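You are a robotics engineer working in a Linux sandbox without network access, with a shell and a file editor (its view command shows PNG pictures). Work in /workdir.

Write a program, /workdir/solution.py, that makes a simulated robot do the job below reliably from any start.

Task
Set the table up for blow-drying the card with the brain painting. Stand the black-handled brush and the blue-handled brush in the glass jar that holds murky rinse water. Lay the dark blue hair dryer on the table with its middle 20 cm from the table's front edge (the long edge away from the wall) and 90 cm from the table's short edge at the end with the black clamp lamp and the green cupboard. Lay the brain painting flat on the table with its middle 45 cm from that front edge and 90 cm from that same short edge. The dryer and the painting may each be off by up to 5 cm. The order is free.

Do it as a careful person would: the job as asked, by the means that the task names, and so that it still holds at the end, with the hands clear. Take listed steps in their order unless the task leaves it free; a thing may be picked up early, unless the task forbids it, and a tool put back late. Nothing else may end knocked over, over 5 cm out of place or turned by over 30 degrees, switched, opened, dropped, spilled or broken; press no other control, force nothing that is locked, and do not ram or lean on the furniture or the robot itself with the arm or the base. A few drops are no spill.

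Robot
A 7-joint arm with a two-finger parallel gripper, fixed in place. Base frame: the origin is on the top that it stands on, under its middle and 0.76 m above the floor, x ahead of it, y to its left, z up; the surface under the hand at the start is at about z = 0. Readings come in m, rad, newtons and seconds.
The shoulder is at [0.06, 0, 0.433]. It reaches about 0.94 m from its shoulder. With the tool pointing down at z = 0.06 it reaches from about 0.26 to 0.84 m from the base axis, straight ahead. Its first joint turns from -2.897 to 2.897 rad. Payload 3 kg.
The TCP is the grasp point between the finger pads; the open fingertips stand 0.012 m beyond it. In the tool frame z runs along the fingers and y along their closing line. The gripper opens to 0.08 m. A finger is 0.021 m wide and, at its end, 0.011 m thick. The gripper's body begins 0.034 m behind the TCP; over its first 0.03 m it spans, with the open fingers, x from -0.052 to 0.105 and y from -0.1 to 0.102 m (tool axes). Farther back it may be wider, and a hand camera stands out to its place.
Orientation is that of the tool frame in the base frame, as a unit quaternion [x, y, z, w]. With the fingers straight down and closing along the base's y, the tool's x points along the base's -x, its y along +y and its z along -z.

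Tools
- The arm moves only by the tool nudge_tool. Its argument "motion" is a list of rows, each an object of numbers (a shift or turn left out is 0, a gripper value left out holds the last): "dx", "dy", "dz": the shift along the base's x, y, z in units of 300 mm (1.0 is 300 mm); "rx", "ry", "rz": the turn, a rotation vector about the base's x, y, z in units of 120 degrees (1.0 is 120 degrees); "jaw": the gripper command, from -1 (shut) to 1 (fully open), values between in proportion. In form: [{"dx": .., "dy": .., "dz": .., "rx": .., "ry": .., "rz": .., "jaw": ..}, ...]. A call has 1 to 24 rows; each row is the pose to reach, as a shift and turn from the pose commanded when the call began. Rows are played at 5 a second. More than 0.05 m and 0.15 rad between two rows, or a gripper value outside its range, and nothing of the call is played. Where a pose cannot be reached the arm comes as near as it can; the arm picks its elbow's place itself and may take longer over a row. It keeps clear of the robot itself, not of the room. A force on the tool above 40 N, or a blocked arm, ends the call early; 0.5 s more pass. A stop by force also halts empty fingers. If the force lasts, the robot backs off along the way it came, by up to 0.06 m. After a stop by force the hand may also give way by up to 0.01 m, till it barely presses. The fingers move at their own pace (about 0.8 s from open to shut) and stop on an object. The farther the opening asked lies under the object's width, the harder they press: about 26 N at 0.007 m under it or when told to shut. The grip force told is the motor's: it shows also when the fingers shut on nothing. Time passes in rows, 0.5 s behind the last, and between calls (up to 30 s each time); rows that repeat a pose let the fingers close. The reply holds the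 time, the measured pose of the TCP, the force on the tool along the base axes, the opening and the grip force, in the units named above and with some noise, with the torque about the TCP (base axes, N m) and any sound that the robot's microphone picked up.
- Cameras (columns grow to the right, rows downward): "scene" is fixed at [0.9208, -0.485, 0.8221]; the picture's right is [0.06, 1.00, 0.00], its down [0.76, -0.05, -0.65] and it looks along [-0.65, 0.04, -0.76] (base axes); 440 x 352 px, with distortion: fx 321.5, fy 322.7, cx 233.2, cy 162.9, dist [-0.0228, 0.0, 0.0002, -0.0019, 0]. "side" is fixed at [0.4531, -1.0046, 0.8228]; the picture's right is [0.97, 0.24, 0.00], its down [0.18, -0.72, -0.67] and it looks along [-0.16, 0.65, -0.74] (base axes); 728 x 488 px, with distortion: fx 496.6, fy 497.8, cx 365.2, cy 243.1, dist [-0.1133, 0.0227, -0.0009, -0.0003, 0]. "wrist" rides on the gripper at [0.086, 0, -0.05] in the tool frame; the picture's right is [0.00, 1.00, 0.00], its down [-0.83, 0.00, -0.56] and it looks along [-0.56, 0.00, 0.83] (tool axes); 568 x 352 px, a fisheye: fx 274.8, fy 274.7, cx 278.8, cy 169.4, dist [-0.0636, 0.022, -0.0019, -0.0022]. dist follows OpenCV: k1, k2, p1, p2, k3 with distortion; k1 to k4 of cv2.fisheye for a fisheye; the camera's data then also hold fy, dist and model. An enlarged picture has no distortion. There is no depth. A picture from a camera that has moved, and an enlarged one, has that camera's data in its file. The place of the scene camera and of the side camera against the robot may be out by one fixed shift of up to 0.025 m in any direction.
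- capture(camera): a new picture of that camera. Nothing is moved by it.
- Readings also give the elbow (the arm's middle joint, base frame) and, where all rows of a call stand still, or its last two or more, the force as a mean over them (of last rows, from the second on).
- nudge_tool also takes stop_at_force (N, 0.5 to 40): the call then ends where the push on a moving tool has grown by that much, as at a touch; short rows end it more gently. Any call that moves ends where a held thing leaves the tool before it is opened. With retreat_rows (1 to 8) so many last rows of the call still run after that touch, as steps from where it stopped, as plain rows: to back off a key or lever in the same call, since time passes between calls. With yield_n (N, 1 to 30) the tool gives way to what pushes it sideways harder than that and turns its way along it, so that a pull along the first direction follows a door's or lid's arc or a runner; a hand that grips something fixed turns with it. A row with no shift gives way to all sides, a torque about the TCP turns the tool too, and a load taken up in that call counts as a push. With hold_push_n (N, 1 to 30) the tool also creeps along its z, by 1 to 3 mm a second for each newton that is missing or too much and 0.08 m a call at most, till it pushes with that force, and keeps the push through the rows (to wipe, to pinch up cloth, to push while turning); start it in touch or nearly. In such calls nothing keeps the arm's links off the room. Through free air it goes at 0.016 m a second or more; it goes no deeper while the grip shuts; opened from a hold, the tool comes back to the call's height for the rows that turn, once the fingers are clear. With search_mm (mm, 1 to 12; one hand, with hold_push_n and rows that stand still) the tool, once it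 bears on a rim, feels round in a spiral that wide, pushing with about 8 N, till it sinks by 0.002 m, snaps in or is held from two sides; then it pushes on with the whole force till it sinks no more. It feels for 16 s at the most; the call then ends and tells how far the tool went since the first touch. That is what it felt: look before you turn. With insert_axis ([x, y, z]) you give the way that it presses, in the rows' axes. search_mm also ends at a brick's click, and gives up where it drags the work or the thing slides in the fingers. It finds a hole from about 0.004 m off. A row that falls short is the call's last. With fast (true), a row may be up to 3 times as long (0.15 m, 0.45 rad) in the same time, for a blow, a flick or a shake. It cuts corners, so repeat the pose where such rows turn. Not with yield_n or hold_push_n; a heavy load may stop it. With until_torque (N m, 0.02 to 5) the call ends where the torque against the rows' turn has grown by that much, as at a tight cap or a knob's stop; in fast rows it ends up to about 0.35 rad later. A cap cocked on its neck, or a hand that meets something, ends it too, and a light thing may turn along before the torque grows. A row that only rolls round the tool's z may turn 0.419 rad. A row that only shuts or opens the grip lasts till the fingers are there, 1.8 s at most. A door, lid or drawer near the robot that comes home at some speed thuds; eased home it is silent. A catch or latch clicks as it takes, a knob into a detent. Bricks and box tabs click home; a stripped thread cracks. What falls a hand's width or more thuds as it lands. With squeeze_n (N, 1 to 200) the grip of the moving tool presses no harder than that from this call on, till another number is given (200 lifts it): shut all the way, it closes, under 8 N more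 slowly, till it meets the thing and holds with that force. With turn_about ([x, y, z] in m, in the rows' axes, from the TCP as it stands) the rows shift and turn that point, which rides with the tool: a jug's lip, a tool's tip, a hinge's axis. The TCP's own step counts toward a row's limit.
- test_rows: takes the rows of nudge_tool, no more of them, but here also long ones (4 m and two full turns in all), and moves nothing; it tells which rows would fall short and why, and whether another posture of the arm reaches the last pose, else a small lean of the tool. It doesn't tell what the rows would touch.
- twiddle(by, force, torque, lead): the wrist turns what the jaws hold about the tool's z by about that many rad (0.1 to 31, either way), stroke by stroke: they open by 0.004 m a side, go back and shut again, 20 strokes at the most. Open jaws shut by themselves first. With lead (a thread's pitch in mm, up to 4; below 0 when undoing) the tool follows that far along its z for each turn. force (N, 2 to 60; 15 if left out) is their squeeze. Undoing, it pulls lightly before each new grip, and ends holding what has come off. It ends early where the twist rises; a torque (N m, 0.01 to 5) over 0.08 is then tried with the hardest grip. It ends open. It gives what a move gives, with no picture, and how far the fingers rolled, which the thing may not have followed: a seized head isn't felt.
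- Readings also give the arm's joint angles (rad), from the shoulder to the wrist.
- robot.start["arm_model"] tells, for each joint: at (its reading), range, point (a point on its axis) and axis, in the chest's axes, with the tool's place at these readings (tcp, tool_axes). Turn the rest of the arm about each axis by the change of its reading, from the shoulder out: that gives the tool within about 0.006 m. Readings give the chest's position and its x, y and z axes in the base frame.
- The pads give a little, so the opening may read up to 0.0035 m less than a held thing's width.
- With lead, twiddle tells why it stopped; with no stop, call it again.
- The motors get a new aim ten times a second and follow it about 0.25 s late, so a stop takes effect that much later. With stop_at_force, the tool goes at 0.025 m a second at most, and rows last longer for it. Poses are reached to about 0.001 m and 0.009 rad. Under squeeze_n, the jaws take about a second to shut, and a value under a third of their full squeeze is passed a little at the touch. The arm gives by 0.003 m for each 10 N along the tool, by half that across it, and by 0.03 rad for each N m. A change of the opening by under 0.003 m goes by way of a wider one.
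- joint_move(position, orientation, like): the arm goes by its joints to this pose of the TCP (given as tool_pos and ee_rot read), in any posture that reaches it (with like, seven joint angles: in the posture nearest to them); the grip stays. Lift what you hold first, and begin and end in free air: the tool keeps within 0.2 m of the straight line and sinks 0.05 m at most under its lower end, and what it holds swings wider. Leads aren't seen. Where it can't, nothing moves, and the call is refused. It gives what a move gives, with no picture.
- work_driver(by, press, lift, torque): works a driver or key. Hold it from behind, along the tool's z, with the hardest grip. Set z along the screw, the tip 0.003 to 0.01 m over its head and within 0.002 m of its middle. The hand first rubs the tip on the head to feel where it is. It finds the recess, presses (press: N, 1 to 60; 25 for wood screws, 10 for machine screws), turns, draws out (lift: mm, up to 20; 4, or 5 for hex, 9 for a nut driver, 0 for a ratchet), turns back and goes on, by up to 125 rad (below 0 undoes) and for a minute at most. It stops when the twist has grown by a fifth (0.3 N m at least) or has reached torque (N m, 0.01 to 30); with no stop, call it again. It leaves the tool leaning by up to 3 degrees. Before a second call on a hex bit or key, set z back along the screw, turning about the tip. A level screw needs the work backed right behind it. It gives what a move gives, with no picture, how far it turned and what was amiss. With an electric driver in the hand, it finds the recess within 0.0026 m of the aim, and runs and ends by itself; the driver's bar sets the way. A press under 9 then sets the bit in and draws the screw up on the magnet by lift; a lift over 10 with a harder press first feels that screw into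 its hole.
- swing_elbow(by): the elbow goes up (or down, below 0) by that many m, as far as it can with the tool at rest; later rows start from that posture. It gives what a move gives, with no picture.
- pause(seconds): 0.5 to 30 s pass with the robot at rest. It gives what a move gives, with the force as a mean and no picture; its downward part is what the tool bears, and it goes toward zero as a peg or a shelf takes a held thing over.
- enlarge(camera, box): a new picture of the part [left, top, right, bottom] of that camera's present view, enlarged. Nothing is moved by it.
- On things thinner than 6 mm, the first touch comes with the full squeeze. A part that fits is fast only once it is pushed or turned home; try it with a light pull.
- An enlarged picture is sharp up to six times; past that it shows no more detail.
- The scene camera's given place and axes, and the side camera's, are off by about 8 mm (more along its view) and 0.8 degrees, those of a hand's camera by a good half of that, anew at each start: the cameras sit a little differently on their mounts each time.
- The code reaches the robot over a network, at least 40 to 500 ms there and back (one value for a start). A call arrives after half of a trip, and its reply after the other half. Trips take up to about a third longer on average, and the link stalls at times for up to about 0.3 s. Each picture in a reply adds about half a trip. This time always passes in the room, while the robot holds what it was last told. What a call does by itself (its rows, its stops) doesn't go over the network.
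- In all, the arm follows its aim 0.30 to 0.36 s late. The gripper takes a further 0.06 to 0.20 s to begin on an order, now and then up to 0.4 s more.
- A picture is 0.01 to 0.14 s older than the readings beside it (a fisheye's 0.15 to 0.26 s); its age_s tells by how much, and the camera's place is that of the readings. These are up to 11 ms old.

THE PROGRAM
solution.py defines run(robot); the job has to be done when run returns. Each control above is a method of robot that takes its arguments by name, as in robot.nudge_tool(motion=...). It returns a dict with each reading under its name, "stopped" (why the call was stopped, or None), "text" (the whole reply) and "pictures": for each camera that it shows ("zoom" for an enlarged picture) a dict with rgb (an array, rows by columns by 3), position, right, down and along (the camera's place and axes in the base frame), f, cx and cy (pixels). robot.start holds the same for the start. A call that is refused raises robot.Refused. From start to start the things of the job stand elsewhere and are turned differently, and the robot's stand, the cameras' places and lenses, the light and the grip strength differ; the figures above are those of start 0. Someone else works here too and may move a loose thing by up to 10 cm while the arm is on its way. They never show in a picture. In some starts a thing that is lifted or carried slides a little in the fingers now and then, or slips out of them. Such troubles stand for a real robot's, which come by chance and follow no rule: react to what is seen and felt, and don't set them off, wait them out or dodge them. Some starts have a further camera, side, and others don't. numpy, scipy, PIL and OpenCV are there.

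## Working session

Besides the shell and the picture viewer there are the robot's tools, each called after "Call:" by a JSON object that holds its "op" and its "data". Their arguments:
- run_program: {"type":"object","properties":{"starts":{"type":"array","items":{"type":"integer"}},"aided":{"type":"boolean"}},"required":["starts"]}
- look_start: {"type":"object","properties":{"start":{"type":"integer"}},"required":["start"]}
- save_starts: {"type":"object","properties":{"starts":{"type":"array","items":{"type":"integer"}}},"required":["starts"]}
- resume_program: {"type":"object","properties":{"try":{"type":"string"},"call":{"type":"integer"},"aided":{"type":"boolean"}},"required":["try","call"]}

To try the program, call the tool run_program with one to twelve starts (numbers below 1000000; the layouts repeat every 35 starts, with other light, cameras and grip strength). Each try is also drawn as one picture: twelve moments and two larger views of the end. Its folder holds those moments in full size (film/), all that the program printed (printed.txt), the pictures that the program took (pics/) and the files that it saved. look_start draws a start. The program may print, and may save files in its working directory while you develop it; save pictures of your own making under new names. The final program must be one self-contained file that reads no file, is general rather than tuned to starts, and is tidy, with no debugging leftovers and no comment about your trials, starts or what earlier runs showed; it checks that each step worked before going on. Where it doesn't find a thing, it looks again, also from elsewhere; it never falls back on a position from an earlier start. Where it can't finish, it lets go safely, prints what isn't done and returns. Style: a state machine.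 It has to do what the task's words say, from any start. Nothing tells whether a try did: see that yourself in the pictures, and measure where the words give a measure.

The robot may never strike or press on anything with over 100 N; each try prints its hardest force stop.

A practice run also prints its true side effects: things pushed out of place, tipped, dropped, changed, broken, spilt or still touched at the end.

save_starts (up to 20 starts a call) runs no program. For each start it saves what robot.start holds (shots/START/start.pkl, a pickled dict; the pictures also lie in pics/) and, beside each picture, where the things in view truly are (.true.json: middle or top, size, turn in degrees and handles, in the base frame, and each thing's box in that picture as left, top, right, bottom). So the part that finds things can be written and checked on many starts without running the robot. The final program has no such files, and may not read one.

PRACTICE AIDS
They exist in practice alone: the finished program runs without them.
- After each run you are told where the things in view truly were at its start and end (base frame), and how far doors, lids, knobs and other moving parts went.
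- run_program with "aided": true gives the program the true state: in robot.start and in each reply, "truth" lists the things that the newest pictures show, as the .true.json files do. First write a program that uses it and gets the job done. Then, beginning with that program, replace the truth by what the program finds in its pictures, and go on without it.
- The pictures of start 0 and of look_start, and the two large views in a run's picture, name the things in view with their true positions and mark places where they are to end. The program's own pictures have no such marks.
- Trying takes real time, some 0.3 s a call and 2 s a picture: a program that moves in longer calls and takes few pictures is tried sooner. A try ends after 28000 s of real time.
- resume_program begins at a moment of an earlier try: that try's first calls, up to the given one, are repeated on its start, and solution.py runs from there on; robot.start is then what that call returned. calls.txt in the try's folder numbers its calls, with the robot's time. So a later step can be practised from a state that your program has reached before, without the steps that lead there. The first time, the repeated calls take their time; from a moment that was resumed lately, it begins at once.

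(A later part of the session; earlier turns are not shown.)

View /workdir/tmp/a.png

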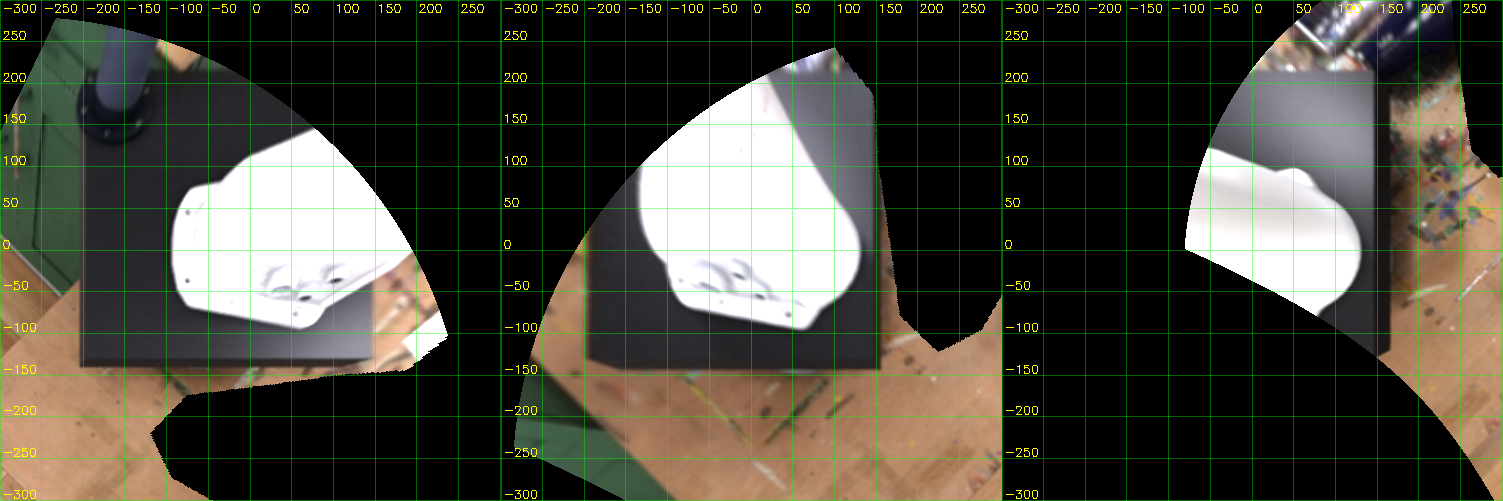

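```bash
cd /workdir; ls; ls dev; cat dev/sight.py
```

```text
dev
dump.py
pics
runs
shots
solution.py
start0
tmp
__pycache__
base.py
ds.py
kin.py
mont.py
plan.py
sight.py
t1.py
t2.py
t3.py
t4.py
t5.py
t6.py
t7.py
t8.py
t9.py
vis.py
import itertools
import warnings
from dataclasses import dataclass

import cv2
import numpy as np
from scipy.optimize import least_squares
from scipy.spatial.transform import Rotation

UP = np.array([0.0, 0.0, 1.0])
FLAT = np.array([1.0, 1.0, 0.0])
WOOD = np.array([125.0, 95.0, 71.0])


def about_z(angle):
    return Rotation.from_euler("z", angle).as_matrix()


def heading(angle):
    return np.stack([np.cos(angle), np.sin(angle), np.zeros_like(angle, float)], -1)


def unit(vector):
    return vector / np.linalg.norm(vector, axis=-1, keepdims=True)


def wrap(angle):
    return (angle + np.pi) % (2 * np.pi) - np.pi


def span(half, step):
    return np.arange(-round(half / step), round(half / step) + 1) * step


def plane(centre, yaw, half_length, half_width, step):
    """Points of a level grid: columns run along the yaw, rows across it."""
    return (centre + span(half_length, step)[None, :, None] * heading(yaw)
            + span(half_width, step)[:, None, None] * heading(yaw + np.pi / 2))


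class View:
    """A picture, balanced on the colour of the wood, and the camera that took it."""

    def __init__(self, picture):
        self.lens = picture
        self.place = np.array(picture["position"], float)
        self.axes = np.array([picture[key] for key in ("right", "down", "along")], float)
        rgb = picture["rgb"].astype(np.float32)
        red, green, blue = np.moveaxis(rgb, -1, 0)
        wood = (red > 1.1 * green) & (green > 1.1 * blue) & (red > 50)
        gain = WOOD / np.median(rgb[wood], 0) if wood.mean() > 0.1 else 1.0
        self.rgb = (rgb * gain).astype(np.float32)

    def remount(self, error):
        """Correct the camera's pose by a shift and a turn in its own axes."""
        self.place = self.place + error[:3] @ self.axes
        self.axes = Rotation.from_rotvec(error[3:]).as_matrix() @ self.axes

    def hide_hand(self, position, rotation, opening):
        outline = np.array([(x, opening / 2 + y, z) for x in (-0.013, 0.013) for y, z in (
            (-0.003, 0.015), (0.014, 0.015), (-0.003, -0.04), (0.03, -0.014), (0.04, -0.04))])
        palm = np.array([(x, y, z) for x in (-0.02, 0.02) for y in (0.0, 0.05, 0.11) for z in (-0.032, -0.06)])
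        for part, side in itertools.product((outline, palm), (1, -1)):
            pixels = self.pixels(position + (part * [1, side, 1]) @ rotation.T, limit=np.pi)
            cv2.fillConvexPoly(self.rgb, cv2.convexHull(pixels.astype(np.int32)), (np.nan,) * 3)

    def pixels(self, points, limit=1.0):
        x, y, z = np.moveaxis((points - self.place) @ self.axes.T, -1, 0)
        lens, k = self.lens, self.lens.get("dist")
        radius = np.hypot(x, y) + 1e-9
        angle = np.arctan2(radius, z)
        if lens.get("model") == "fisheye":
            square = angle ** 2
            scale = angle * (1 + square * (k[0] + square * (k[1] + square * (k[2] + square * k[3])))) / radius
            a, b = x * scale, y * scale
        else:
            a, b = x / np.maximum(z, 0.01), y / np.maximum(z, 0.01)
            if k is not None:
                square = np.minimum(a * a + b * b, 2.0)
                scale = 1 + square * (k[0] + square * (k[1] + square * k[4]))
                a, b = (a * scale + 2 * k[2] * a * b + k[3] * (square + 2 * a * a),
                        b * scale + 2 * k[3] * a * b + k[2] * (square + 2 * b * b))
        pixels = np.stack([lens["cx"] + lens["f"] * a, lens["cy"] + lens.get("fy", lens["f"]) * b], -1)
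        pixels[angle > limit] = -10.0
        return pixels.astype(np.float32)

    def colours(self, points):
        """The colours seen at an array of points; NaN where the picture does not show them."""
        pixels = self.pixels(points).reshape(-1, points.shape[-2], 2)
        return cv2.remap(self.rgb, pixels, None, cv2.INTER_LINEAR, borderValue=(np.nan,) * 3).reshape(points.shape)


def shade(colours):
    """Logarithmic brightness, zero for bare wood."""
    return np.log((colours.mean(-1) + 15) / (WOOD.mean() + 15)).astype(np.float32)


def smooth(image, sigma):
    """Gaussian blur that leaves out, and keeps, the unseen pixels."""
    seen = np.isfinite(image).astype(np.float32)
    blurred = cv2.GaussianBlur(np.nan_to_num(image), (0, 0), sigma) / (cv2.GaussianBlur(seen, (0, 0), sigma) + 1e-6)
    return np.where(seen > 0, blurred, np.nan).astype(np.float32)


def mount_error(views, centre):
    """The hand camera's error of pose that best makes the table's stains coincide in all views."""
    step, half = 0.002, 0.45
    grid = plane(centre, 0.0, half, half, step)
    maps = [shade(view.colours(grid)) for view in views]
    inside = [cv2.erode(np.isfinite(image).astype(np.uint8), np.ones((25, 25))) for image in maps]
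    maps = [np.nan_to_num(128 + 400 * (smooth(image, 0.8) - smooth(image, 6)), nan=128).clip(0, 255).astype(np.uint8)
            for image in maps]
    places, axes, rays = [], [], []
    for a, b in itertools.combinations(range(len(views)), 2):
        marks = cv2.goodFeaturesToTrack(maps[a], 120, 0.02, 10, mask=inside[a] & inside[b])
        if marks is None:
            continue
        found, tracked, residue = cv2.calcOpticalFlowPyrLK(maps[a], maps[b], marks, None, winSize=(21, 21), maxLevel=1)
        good = (tracked[:, 0] > 0) & (residue[:, 0] < 12) & (np.linalg.norm(found - marks, axis=-1)[:, 0] < 15)
        for pair in np.hstack([marks, found])[good]:
            places.append([views[a].place, views[b].place])
            axes.append([views[a].axes, views[b].axes])
            rays.append(grid[0, 0] + np.column_stack([pair * step, [0, 0]]) - places[-1])
    if len(rays) < 60:
        return None
    places, axes = np.array(places), np.array(axes)
    rays = np.einsum("npij,npj->npi", axes, np.array(rays))

    def gaps(error):
        origin = places + error[:3] @ axes
        ray = np.einsum("npi,npij->npj", rays @ Rotation.from_rotvec(error[3:]).as_matrix(), axes)
        hit = origin - ray * (origin[..., 2:] / ray[..., 2:])
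        return np.append((hit[:, 0] - hit[:, 1])[:, :2], 0.1 * error)

    error = np.zeros(6)
    for scale in (0.004, 0.001):
        error = least_squares(gaps, error, loss="cauchy", f_scale=scale).x
    mount_error.info=(len(rays),np.median(np.abs(gaps(0*error))),np.median(np.abs(gaps(error))))
    return error


def ramp(value, zero, one):
    return np.clip((value - zero) / (one - zero), 0.0, 1.0)


def average(values, axis=-1, unseen=0.0):
    """Mean of the seen values; `unseen` where there are none."""
    seen = np.isfinite(values).sum(axis)
    return np.where(seen > 0, np.nansum(values, axis) / np.maximum(seen, 1), unseen)


class Chart:
    """Values laid out on a level grid."""

    def __init__(self, area, height, step):
        centre, self.yaw, half_length, half_width = area
        self.step = step
        self.grid = plane(centre * FLAT + height * UP, self.yaw, half_length, half_width, step)
        self.map = np.full(self.grid.shape[:2], np.nan, np.float32)

    def paint(self, views, feature):
        """Fill the chart with a feature of the views' colours; near and steep views count most."""
        total, weights = 0.0, 0.0
        for view in views:
            values = feature(view.colours(self.grid))
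            rays = view.place - self.grid
            weight = np.isfinite(values) * (view.lens["f"] * rays[..., 2] ** 2 / np.linalg.norm(rays, axis=-1) ** 3) ** 2
            total, weights = total + weight * np.nan_to_num(values), weights + weight
        self.map[weights > 0] = (total / (weights + 1e-9))[weights > 0]
        return self

    def under(self, poses, x, y):
        """The values at the points (x, y) of a thing's own frame, for each of its poses (x, y, yaw)."""
        origin = (poses[:, :2] - self.grid[0, 0, :2]) @ about_z(self.yaw)[:2, :2]
        turn = np.exp(1j * (poses[:, 2:] - self.yaw))
        at = ((origin[:, :1] + 1j * origin[:, 1:] + turn * (x + 1j * y)) / self.step).astype(np.complex64)
        return cv2.remap(self.map, at.real.copy(), at.imag.copy(), cv2.INTER_LINEAR, borderValue=np.nan)

    def seeds(self, least, stride):
        return self.grid[::stride, ::stride, :2][self.map[::stride, ::stride] > least]


@dataclass
class Sighting:
    place: np.ndarray
    yaw: float
    score: float


def best_pose(score, seeds, yaws, shift, turn):
    """The best of the poses (seed, yaw), refined on ever finer grids."""
    poses = np.column_stack([np.repeat(seeds, len(yaws), 0), np.tile(yaws, len(seeds))])
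    if not len(poses):
        return Sighting(np.zeros(3), 0.0, -1.0)
    scores = np.concatenate([score(poses[i:i + 8000]) for i in range(0, len(poses), 8000)])
    poses = poses[np.argsort(-scores)[:20]]
    steps = np.array(list(itertools.product((0, -1, 1), repeat=3))) * [shift, shift, turn]
    for scale in (1, 1, 0.5, 0.5, 0.25, 0.25, 0.12):
        trials = poses[:, None] + scale * steps
        scores = score(trials.reshape(-1, 3)).reshape(len(poses), -1)
        poses = trials[np.arange(len(poses)), scores.argmax(1)]
    x, y, yaw = poses[scores.max(1).argmax()]
    return Sighting(np.array([x, y, 0.0]), wrap(yaw), scores.max())


@dataclass(frozen=True)
class Brush:
    """A brush's ends are measured towards its bristles, from a point of its handle just behind the ferrule."""
    name: str
    butt: float
    tip: float
    blue: bool


BRUSHES = (Brush("blue-handled brush", -0.099, 0.069, True), Brush("black-handled brush", -0.129, 0.063, False))
FERRULE = (0.015, 0.049)
BARREL_X = np.array([-0.113, -0.08, -0.05, -0.03, -0.01, 0.01, 0.03, 0.08, 0.105, 0.12])
BARREL_RADIUS = np.array([0.019, 0.0225, 0.026, 0.03, 0.036, 0.0405, 0.043, 0.045, 0.043, 0.03])
BARREL_HEIGHT = 0.0445
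DRYER_HANDLE = np.array([[0.047, -0.03, -0.004], [0.068, -0.145, -0.03]])
JAR_RADIUS, JAR_MOUTH, JAR_HEIGHT, WATER_HEIGHT = 0.04, 0.035, 0.105, 0.057
CARD_SIDE = 0.10


def lacquer(colours):
    """Black or navy lacquer, with its lettering and highlights rubbed out; shadows on the wood stay brown."""
    plain = cv2.morphologyEx(np.nan_to_num(colours, nan=255.0), cv2.MORPH_OPEN, np.ones((5, 5)))
    red, blue = plain[..., 0], plain[..., 2]
    return ramp(red + 1.5 * np.maximum(red - blue, 0), 100, 50) + 0 * colours[..., 0]


def navy(colours):
    red, green, blue = np.moveaxis(colours, -1, 0)
    return ramp(blue - np.maximum(red, green), 3, 14)


def metal(colours):
    red, green, blue = np.moveaxis(colours, -1, 0)
    return ramp(blue, 72, 115) * ramp(np.abs(red - blue - 12), 40, 25)


def find_brushes(views, area):
    """Each brush lying in the area: a dark handle of its colour, a bright ferrule and dark bristles in one line."""
    dark, blue, bright, dim = (Chart(area, 0.004, 0.00125).paint(views, feature) for feature in (
        lacquer, navy, metal, lambda colours: ramp(colours[..., 1], 85, 50)))

    def ridge(chart, poses, x):
        left, right = (chart.under(poses, x, side) for side in (-0.008, 0.008))
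        return np.nan_to_num(chart.under(poses, x, 0.0) - 0.7 * np.maximum(left, right) - 0.3 * np.minimum(left, right))

    def match(brush, poses):
        shaft = np.linspace(brush.butt + 0.008, FERRULE[0] - 0.003, 16)
        lettering = (shaft > -0.06) & (shaft < -0.01)
        handle = ridge(dark, poses, shaft)
        handle[:, lettering] = np.maximum(handle[:, lettering], ridge(bright, poses, shaft[lettering]))
        handle = handle.mean(1).clip(0)
        whole = np.nan_to_num(dark.under(poses, shaft[~lettering], 0.0)).mean(1)
        ferrule = ridge(bright, poses, np.linspace(FERRULE[0] + 0.002, FERRULE[1] - 0.002, 6)).mean(1).clip(0)
        bristles = ridge(dim, poses, np.linspace(FERRULE[1] + 0.004, brush.tip - 0.006, 2)).mean(1).clip(0)
        cord = np.min([np.nan_to_num(dark.under(poses, brush.butt - reach, np.linspace(-reach, reach, 7) / 2)).max(1)
                       for reach in (0.01, 0.02, 0.03)], 0)
        tint = np.nan_to_num(blue.under(poses, shaft[2:], 0.0)).mean(1)
        colour = ramp(tint, 0.1, 0.5) if brush.blue else ramp(tint, 0.5, 0.15)
        if len(poses) == 1: find_brushes.info = [int(100*v[0]) for v in (handle,whole,ferrule,bristles,cord,tint)]
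        return colour * whole * np.sqrt(handle * ferrule) * (0.75 + 0.25 * bristles) * (1 - 0.35 * ramp(cord, 0.5, 0.9))
    find_brushes.match = match

    lines = (dark.map - smooth(dark.map, 5) > 0.2) & (dark.map > 0.6)
    seeds = dark.grid[::3, ::3, :2][lines[::3, ::3]]
    return {brush: best_pose(lambda poses: match(brush, poses), seeds, np.radians(np.arange(0, 360, 4)), 0.002, 0.03)
            for brush in BRUSHES}


def find_dryer(views, area):
    """The middle of the dryer's barrel and its yaw from nozzle to rear, and the side that its handle is on."""
    def plastic(colours):
        red, _, blue = np.moveaxis(smooth(colours, 0.6), -1, 0)
        return ramp(red, 100, 60) * ramp(blue - 0.75 * red, -2, 2)

    dark = Chart(area, BARREL_HEIGHT, 0.002).paint(views, plastic)
    x = np.linspace(-0.11, 0.10, 15)
    radius = np.interp(x, BARREL_X, BARREL_RADIUS)
    grip = DRYER_HANDLE[0] + np.linspace(0.3, 0.95, 6)[:, None] * (DRYER_HANDLE[1] - DRYER_HANDLE[0])

    def outline(margin, side):
        ends = np.array([-0.012, 0.0, 0.012])
        return (np.concatenate([x, x, grip[:, 0] - 0.015 - margin, grip[:, 0] + 0.015 + margin,
                                [BARREL_X[0] - margin] * 3, [BARREL_X[-1] + margin] * 3]),
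                np.concatenate([radius + margin, -radius - margin, side * grip[:, 1], side * grip[:, 1], ends, ends]))

    def match(poses, side):
        inside = sum(np.nan_to_num(dark.under(poses, *outline(-margin, side)), nan=0.3) for margin in (0.003, 0.011))
        outside = sum(np.nan_to_num(dark.under(poses, *outline(margin, side)), nan=0.3) for margin in (0.003, 0.011))
        return (inside - outside).mean(1) / 2

    seeds = dark.grid[::3, ::3, :2][smooth(dark.map, 8)[::3, ::3] > 0.85]
    found = [(best_pose(lambda poses: match(poses, side), seeds, np.radians(np.arange(0, 360, 8)), 0.004, 0.06), side)
             for side in (1, -1)]
    return max(found, key=lambda pair: pair[0].score)


def find_jar(views, area):
    """The jar whose rim shows as a thin dark ring above opaque olive water."""
    def thin_line(colours):
        level = shade(colours)
        closed = cv2.morphologyEx(np.nan_to_num(level), cv2.MORPH_CLOSE, np.ones((5, 5)))
        return ramp(closed - level, 0.03, 0.3)

    def murk(colours):
        red, green, blue = np.moveaxis(smooth(colours, 1.5) + 1, -1, 0)
        return ramp(np.abs(red / green - 1.17), 0.1, 0.04) * ramp(np.abs(green / blue - 1.35), 0.2, 0.08)

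    rim = Chart(area, JAR_HEIGHT, 0.0015).paint(views, thin_line)
    water = Chart(area, WATER_HEIGHT, 0.003).paint(views, murk)
    ring = np.exp(2j * np.pi * np.arange(36) / 36)

    def circle(chart, poses, radius):
        return np.nan_to_num(chart.under(poses, radius * ring.real, radius * ring.imag)).mean(1)

    def match(poses):
        line = circle(rim, poses, JAR_MOUTH) - (circle(rim, poses, JAR_MOUTH - 0.005) + circle(rim, poses, JAR_MOUTH + 0.005)) / 2
        return line.clip(0) * ramp(circle(water, poses, 0.012) + circle(water, poses, 0.024), 0.0, 1.2)

    return best_pose(match, water.grid[..., :2][smooth(water.map, 5) > 0.2], np.zeros(1), 0.0015, 0.0)


def find_card(views, area):
    """The beige square with a line drawing in its middle."""
    def beige(colours):
        red, green, blue = np.moveaxis(cv2.dilate(np.nan_to_num(colours), np.ones((3, 3))) + 1, -1, 0)
        return ramp(green, 125, 155) * ramp(red / blue, 1.1, 1.2) * ramp(red / green, 1.02, 1.07) + 0 * colours[..., 0]

    paper = Chart(area, 0.001, 0.002).paint(views, beige)
    along = np.linspace(-1, 1, 8, endpoint=False)
    square = np.concatenate([(along + 1j) * 1j ** k for k in range(4)])

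    def border(poses, half):
        return np.nan_to_num(paper.under(poses, half * square.real, half * square.imag)).mean(1)

    def match(poses):
        inside = np.mean([border(poses, half) for half in (0.015, 0.03, 0.042, CARD_SIDE / 2 - 0.002)], 0)
        return inside - (border(poses, CARD_SIDE / 2 + 0.004) + border(poses, CARD_SIDE / 2 + 0.01)) / 2

    seeds = paper.grid[::2, ::2, :2][smooth(paper.map, 10)[::2, ::2] > 0.3]
    return best_pose(match, seeds, np.radians(np.arange(0, 90, 6)), 0.003, 0.05)


def table_direction(views):
    """The direction from the robot's foot to the dryer, the one large navy thing; roughly along the table."""
    grid = plane(BARREL_HEIGHT * UP, 0.0, 1.15, 1.15, 0.006)
    votes = 0.0
    for view in views:
        red, green, blue = np.moveaxis(view.colours(grid), -1, 0)
        votes += cv2.GaussianBlur(((blue > 1.4 * np.maximum(red, green) + 2) & (blue < 80)).astype(np.float32), (0, 0), 6)
    votes[np.linalg.norm(grid * FLAT, axis=-1) < 0.33] = 0
    x, y, _ = grid.reshape(-1, 3)[votes.argmax()]
    table_direction.info=votes.max()
    return np.arctan2(y, x) if votes.max() > 0.1 else None


def find_edge(views, area, turns):
    """The table's edge that runs along the area, with the table to its left.

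    On the table all views show the same texture at the same place; beyond the edge, where the floor lies deeper,
    they differ.
    """
    centre, yaw, half_length, half_width = area
    alike, border = (Chart((centre, yaw, half_length + 0.1, half_width + 0.15), 0.0, 0.002) for _ in range(2))
    tones = [np.log(smooth(view.colours(alike.grid), 1.0) + 15) for view in views]
    grain = np.array([np.tanh((tone - smooth(tone, 4)).mean(-1) / 0.03) for tone in tones])
    count, power = np.isfinite(grain).sum(0), np.nansum(grain ** 2, 0)
    shared, total = (cv2.GaussianBlur(image.astype(np.float32), (0, 0), 2)
                     for image in (np.nansum(grain, 0) ** 2 - power, (count - 1) * power))
    steps = np.array([ramp(np.linalg.norm(np.gradient(tone, axis=0), axis=-1), 0.0, 0.04) for tone in tones])
    alike.map[count >= 2] = (shared / (total + 1e-3))[count >= 2]
    border.map[count >= 2] = np.exp(average(np.log(steps + 0.05), 0))[count >= 2]
    along = span(half_length, 0.01)
    x, depth = (axis.ravel() for axis in np.meshgrid(along, np.arange(0.008, 0.06, 0.01)))

    def match(poses):
        sides = np.nan_to_num(alike.under(poses, x, depth) - alike.under(poses, x, -depth)).mean(1)
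        return sides * np.nan_to_num(border.under(poses, along, 0.0)).mean(1)

    seeds = (centre + span(half_width, 0.002)[:, None] * heading(yaw + np.pi / 2))[:, :2]
    find_edge.chart=(alike,border)
    return best_pose(match, seeds, yaw + turns, 0.001, 0.003 * (len(turns) > 1))
```

```bash
cd /workdir; cat dev/base.py dev/kin.py dev/plan.py; cat solution.py
```

```text
import numpy as np, pickle, os, time
from scipy.spatial.transform import Rotation as Rot
Z=np.array([0,0,1.])
DOWN=np.diag([-1.,1,-1])
def tool_rot(yaw,pitch=0.0,roll=0.0):
    return Rot.from_euler('z',yaw).as_matrix()@DOWN@Rot.from_euler('y',pitch).as_matrix()@Rot.from_euler('x',roll).as_matrix()
class Arm:
    def __init__(s,robot):
        s.r=robot; s.take(robot.start); s.jaw=1.0
    def take(s,rep):
        s.rep=rep
        if 'tool_pos' in rep:
            s.p=np.array(rep['tool_pos']); s.R=Rot.from_quat(rep['ee_rot']).as_matrix(); s.q=np.array(rep['joint angles'])
        return rep
    def move(s,p=None,R=None,step=0.04,turn=0.12,jaw=None,**kw):
        p=s.p if p is None else np.array(p,float); R=s.R if R is None else R
        while True:
            d=p-s.p; w=Rot.from_matrix(R@s.R.T).as_rotvec()
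            n=max(1,int(np.ceil(max(np.linalg.norm(d)/step,np.linalg.norm(w)/turn))))
            rows=[]
            for i in range(1,min(n,24)+1):
                a=d*i/n/0.3; b=w*i/n/np.radians(120)
                row=dict(dx=a[0],dy=a[1],dz=a[2],rx=b[0],ry=b[1],rz=b[2])
                row={k:float(v) for k,v in row.items()}
                if jaw is not None: row['jaw']=jaw
                rows.append(row)
            p0=s.p.copy();R0=s.R.copy()
            rep=s.take(s.r.nudge_tool(motion=rows,**kw))
            if rep['stopped'] or n<=24: return rep
            if np.linalg.norm(s.p-p0)<0.002 and np.abs(s.R-R0).max()<0.02: return rep
    def grip(s,jaw,**kw):
        return s.take(s.r.nudge_tool(motion=[dict(jaw=jaw)]*2,**kw))
def cam_pose(at,yaw,pitch=np.radians(34)):
    R=tool_rot(yaw,pitch)
    return np.array(at)-R@np.array([0.086,0,-0.05]),R
def truth(rep):
    t=rep.get('truth')
    return t
def T(rep,name):
    for t in rep.get('truth',[]):
        if t['name']==name: return t
def brief(r):
    return ' '.join(f"{k}={r.get(k)}" for k in ['clock','stopped','tool_pos','force','wrist_torque','opening','grasp_force'])+' '+' | '.join(l for l in r['text'].split('\n') if l.split(':')[0] not in ['clock','tool_pos','ee_rot','force','wrist_torque','opening','grasp_force','joint angles','elbow',"joints allow a turn about the tool's z of",'chest position','chest axes'])
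def zoom_at(robot,cam,P,rad):
    import vis
    c=robot.start['pictures'][cam]
    u,v=vis.project(c,np.array(P)); s=c['f']*rad/np.linalg.norm(np.array(P)-c['position'])
    h,w=c['rgb'].shape[:2]
    return robot.enlarge(camera=cam,box=[int(max(0,u-s)),int(max(0,v-s)),int(min(w,u+s)),int(min(h,v+s))])
import numpy as np
from scipy.spatial.transform import Rotation as Rot
class Kinematics:
    def __init__(self, start):
        model = start["arm_model"]
        chest, axes = np.array(start["chest position"]), np.array(start["chest axes"])
        self.zero = np.array(model["at"])
        self.low, self.high = np.array(model["range"]).T
        self.points = chest + np.array(model["point"]) @ axes
        self.axes = np.array(model["axis"]) @ axes
        self.axes /= np.linalg.norm(self.axes,axis=1)[:,None]
        self.tcp = chest + np.array(model["tcp"]) @ axes
        self.tool = Rot.from_matrix((np.array(model["tool_axes"]) @ axes).T).as_matrix()

    def forward(self, q):
        rot, shift = np.tile(np.eye(3), (len(q), 1, 1)), np.zeros((len(q), 3))
        points, axes = [], []
        for point, axis, angle in zip(self.points, self.axes, (q - self.zero).T):
            points.append(rot @ point + shift)
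            axes.append(rot @ axis)
            rot = rot @ Rot.from_rotvec(angle[:, None] * axis).as_matrix()
            shift = points[-1] - rot @ point
        return rot @ self.tcp + shift, rot @ self.tool, np.stack(points, 1), np.stack(axes, 1)

    def solve(self, pos, rot, seed, margin=0.12, steps=40):
        q = np.clip(seed, self.low + margin, self.high - margin)
        for _ in range(steps):
            at, facing, points, axes = self.forward(q)
            error = np.hstack([pos - at, 0.3 * Rot.from_matrix(rot @ facing.transpose(0, 2, 1)).as_rotvec()])
            jac = np.concatenate([np.cross(axes, at[:, None] - points), 0.3 * axes], 2)
            for _ in range(2):
                step = (jac @ np.linalg.solve(jac.transpose(0, 2, 1) @ jac + 3e-4 * np.eye(6), error[..., None]))[..., 0]
                jac = jac * ~((q <= self.low + margin) & (step < 0) | (q >= self.high - margin) & (step > 0))[..., None]
            step *= np.minimum(1, 0.4 / np.abs(step).max(1, keepdims=True).clip(1e-9))
            q = np.clip(q + step, self.low + margin, self.high - margin)
        return q, np.linalg.norm(error, axis=1) < 0.002
    def seeds(self,pos,rot,swing=0.0):
        az=np.arctan2(pos[:,1],pos[:,0]-0.06)
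        yaw=np.arctan2(-rot[:,0,1],rot[:,1,1])
        q=np.tile([0,0.4,0,1.8,0,0.8,0],(len(pos),1)).astype(float)
        q[:,0]=az-0.8*swing; q[:,2]=swing
        mid=(self.low[6]+self.high[6])/2
        q[:,6]=(az-yaw-mid+np.pi)%(2*np.pi)-np.pi+mid
        return q
from base import *; from kin import *
import itertools
def box_points(lo,hi,step=0.012):
    ax=[np.linspace(a,b,max(2,int(np.ceil((b-a)/step))+1)) for a,b in zip(lo,hi)]
    P=np.stack(np.meshgrid(*ax,indexing='ij'),-1).reshape(-1,3)
    return P[(np.isclose(P,lo)|np.isclose(P,hi)).any(1)]
BODY=np.vstack([box_points((-.02,-.103,-.06),(.02,.103,-.034),0.015),box_points((-.028,-.1,-.12),(.028,.1,-.075),0.03),
   box_points((-.054,-.03,-.083),(-.03,.03,-.047),0.02),box_points((.08,-.014,-.08),(.11,.014,-.052),0.03),box_points((-.045,-.045,-.23),(.045,.045,-.12),0.045)])
def fingers(op):
    f=np.vstack([box_points((-.009,0,-.006),(.009,.013,.012),0.02),box_points((-.0105,.012,-.034),(.0105,.025,-.02),0.03)])+[0,op/2,0]
    return np.vstack([f,f*[1,-1,1]])
BX=np.array([-.117,-.08,-.05,-.03,-.01,.01,.03,.08,.105,.117]); BR=np.array([.022,.0245,.027,.031,.037,.042,.044,.046,.044,.03])
def dryer_dist(L):
    # L: points in dryer frame, origin on barrel axis
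    x=np.clip(L[...,0],BX[0],BX[-1]); r=np.hypot(L[...,1],L[...,2])-np.interp(x,BX,BR); e=np.abs(L[...,0]-x)
    d=np.where(e>0,np.hypot(e,np.maximum(r,0)),r)
    a=np.array([.044,-.03,-.004]); b=np.array([.064,-.145,-.03])
    t=np.clip((L-a)@(b-a)/((b-a)@(b-a)),0,1)
    return np.minimum(d,np.linalg.norm(L-a-t[...,None]*(b-a),axis=-1)-0.02)
def rz(a): return Rot.from_euler('z',a).as_matrix()
class Table:
    def __init__(s,rep):
        st=T(rep,'work table front strip'); s.yaw=np.radians(st['yaw']); s.R=rz(s.yaw)
        s.o=np.array(st['top'])-s.R@[0.8,0.125,0]
    def pt(s,u,v,z=0): return s.o+s.R@[u,v,z]
    def loc(s,P): return (P-s.o)@s.R
def arm_points(K,q):
    at,R,pts,axes=K.forward(q)
    chain=np.stack([pts[:,1],pts[:,3],pts[:,5],pts[:,6],at-0.1*R[:,:,2]],1)
    t=np.linspace(0,1,6)[1:,None]
    return np.concatenate([chain[:,i,None]*(1-t)+chain[:,i+1,None]*t for i in range(4)],1)
def lamp_clear(tab,P):
    L=tab.loc(P); out=[]
    for lo,hi in [((.2,.645,.4),(.57,1,.62)),((.885,.735,.42),(1.4,1,.7))]:
        out.append(np.linalg.norm(np.maximum(np.maximum(lo-L,L-hi),0),axis=-1))
    return np.min(out,0).min(-1)-0.08
def ik(K,tab,P,R):
    best=np.zeros((len(P),7)); cost=np.full(len(P),np.inf)
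    for sw in [0,0.7,-0.7]:
        q,ok=K.solve(P,R,K.seeds(P,R,sw),margin=0.08)
        room=np.minimum(q-K.low,K.high-q)
        c=0.3*np.abs(q[:,2])+2*np.maximum(0.3-room,0).sum(1)+2*np.maximum(0.8-q[:,3],0)
        c=np.where(ok&(lamp_clear(tab,arm_points(K,q))>0.03),c,np.inf)
        b=c<cost; best[b]=q[b]; cost[b]=c[b]
    return best,cost
def dryer_frame(d):
    y=np.radians(d['yaw']); R=rz(y)
    return np.array(d['centre'][:2]+[0.0445])+R@[0,0.071,0],R
def dryer_grasps(K,tab,o,Rd):
    C=[]
    for side,pitch,roll in itertools.product([0,1],[-8,0,8,15],range(-35,36,5)):
        R=Rd@rz(np.pi*side)@Rot.from_euler('x',np.radians(roll)).as_matrix()@tool_rot(0,np.radians(pitch if side else -pitch))
        C.append([side,pitch,roll,o+Rd@[-0.033,0,0],R])
    P=np.array([c[3] for c in C]); R=np.array([c[4] for c in C])
    W=P[:,None]+BODY@R.transpose(0,2,1)
    back=0.001-dryer_dist((W-o)@Rd).min(1)
    P=P-back[:,None]*R[:,:,2]
    for c,p in zip(C,P): c[3]=p
    W=P[:,None]+BODY@R.transpose(0,2,1); F=P[:,None]+fingers(0.08)@R.transpose(0,2,1)
    low=np.minimum(W[...,2].min(1),F[...,2].min(1))
    q,cost=ik(K,tab,P,R)
    cost=cost+np.array([abs(c[2])/20-c[1]/60 for c in C])+np.where((back<0.007)&(low>0.003),0,np.inf)
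    return [(cost[i],C[i],q[i],back[i],low[i]) for i in np.argsort(cost) if np.isfinite(cost[i])]
def quat(R): return [float(v) for v in Rot.from_matrix(R).as_quat()]
def jm(a,p,R,q):
    return a.take(a.r.joint_move(position=[float(v) for v in p],orientation=quat(R),like=[float(v) for v in q]))
def wrap(a): return (a+np.pi)%(2*np.pi)-np.pi
def jar_dist(P,j,top=0.105,rad=0.04):
    r=np.linalg.norm(P[...,:2]-j[:2],axis=-1)-rad; h=P[...,2]-top
    return np.where((r>0)&(h>0),np.hypot(r,h),np.maximum(r,h))
def seg_dist(P,a,b):
    t=np.clip((P-a)@(b-a)/((b-a)@(b-a)),0,1)
    return np.linalg.norm(P-a-t[...,None]*(b-a),axis=-1)
def brush_grasps(K,tab,c,yaw,L,o,Rd,jar):
    b=np.array([np.cos(yaw),np.sin(yaw),0]); C=[]
    for side,al,roll,e in itertools.product([0,1],[20,10,0],[0,-12,12],[0.035,0.05,0.022]):
        R=Rot.from_rotvec(b*np.radians(roll)).as_matrix()@(tool_rot(yaw+np.pi,np.radians(al)) if side==0 else tool_rot(yaw,np.radians(-al)))
        low=(fingers(0.03)@R.T)[:,2].min()
        g=c-b*(L/2-e); g[2]=0.004
        k=(0.001-low-0.004)/R[2,2]
        C.append([side,al,roll,e,g+k*R[:,2],R])
    P=np.array([c[4] for c in C]); R=np.array([c[5] for c in C])
    W=P[:,None]+np.vstack([BODY,fingers(0.03)])@R.transpose(0,2,1)
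    clear=np.minimum(dryer_dist((W-o)@Rd),jar_dist(W,jar)).min(1)
    low=W[:,:len(BODY),2].min(1)
    q,cost=ik(K,tab,P,R)
    cost=cost+np.array([abs(c[2])/12-c[1]/30+abs(c[3]-0.035)*20 for c in C])+np.where((clear>0.008)&(low>0.008),0,np.inf)+0.1*np.abs(q[:,6]+0.785)
    return [(cost[i],C[i],q[i],clear[i],low[i]) for i in np.argsort(cost) if np.isfinite(cost[i])]
def insertions(K,tab,tip_t,b_t,jar,others):
    C=[]
    n_t=np.array([0,0,1.])-b_t*b_t[2]; n_t/=np.linalg.norm(n_t)
    A=np.stack([b_t,n_t,np.cross(b_t,n_t)],1)
    for phi in np.radians(np.arange(0,360,15)):
        for lean in np.radians([15]):
            e=np.array([np.cos(phi),np.sin(phi),0])
            d=-Z*np.cos(lean)-e*np.sin(lean); n=-e*np.cos(lean)+Z*np.sin(lean)*1
            n=n-d*(n@d); n/=np.linalg.norm(n)
            R=np.stack([d,n,np.cross(d,n)],1)@A.T
            C.append([phi,lean,jar*[1,1,0]-0.012*e+Z*0.018-R@tip_t,R,jar*[1,1,0]+Z*0.125-R@tip_t])
    P=np.array([c[2] for c in C]); R=np.array([c[3] for c in C])
    W=P[:,None]+np.vstack([BODY,fingers(0.03)])@R.transpose(0,2,1)
    clear=jar_dist(W,jar).min(1)
    for a,b in others: clear=np.minimum(clear,seg_dist(W,a,b).min(1)-0.004)
    q,cost=ik(K,tab,P,R); q2,cost2=ik(K,tab,np.array([c[4] for c in C]),R)
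    cost=cost+cost2+np.where(clear>0.008,0,np.inf)
    return [(cost[i],C[i],q2[i],clear[i]) for i in np.argsort(cost) if np.isfinite(cost[i])]
import sys; sys.path.insert(0,'/workdir/dev')
from plan import *
import pickle
def run(robot):
    np.set_printoptions(precision=2,suppress=True,linewidth=150)
    a=Arm(robot); K=Kinematics(robot.start); tab=Table(robot.start)
    data=[]
    def shot(tag,box=None):
        a.take(robot.pause(seconds=0.5))
        z=robot.capture(camera='wrist') if box is None else robot.enlarge(camera='wrist',box=box)
        pic=list(z['pictures'].values())[0]
        data.append(dict(tag=tag,pic=pic,p=a.p,R=a.R,opening=a.rep['opening'],truth=z['truth']))
    def go(at,yaws):
        C=[cam_pose(at,tab.yaw+np.radians(y)) for y in yaws]
        P=np.array([c[0] for c in C]);R=np.array([c[1] for c in C])
        q,cost=ik(K,tab,P,R); cost=cost+0.3*np.arange(len(C))
        i=np.argmin(cost)
        if not np.isfinite(cost[i]): print('no pose',at); return False
        try: r=jm(a,P[i],R[i],q[i])
        except robot.Refused as e: print('refused',tab.loc(at),e); return False
        if r['stopped'] or i: print(tab.loc(at),yaws[i],r['stopped'])
        return True
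    L=tab.loc(a.p)
    if L[1]>0.3: a.move(tab.pt(L[0],0.3,L[2]))
    B=lambda x,y,z: tab.R@[x,y,z]
    for k,(at,yaws) in enumerate([(B(.5,-.1,.45),[0,20]),(B(.55,-.28,.40),[90,110]),(B(.3,-.36,.45),[135,120]),(B(.12,-.46,.40),[90,70]),(B(-.02,-.38,.45),[0,20]),
        (tab.pt(.55,.15,.36),[0,30,60,90]),(tab.pt(.9,.2,.36),[90,120,150]),(tab.pt(.85,.42,.36),[180,150,120])]):
        if go(at,yaws):
            shot('V%d'%k)
            if k>=5: shot('Z%d'%k,[130,20,430,290])
    pickle.dump(dict(start=robot.start,shots=data),open('survey.pkl','wb'))
```

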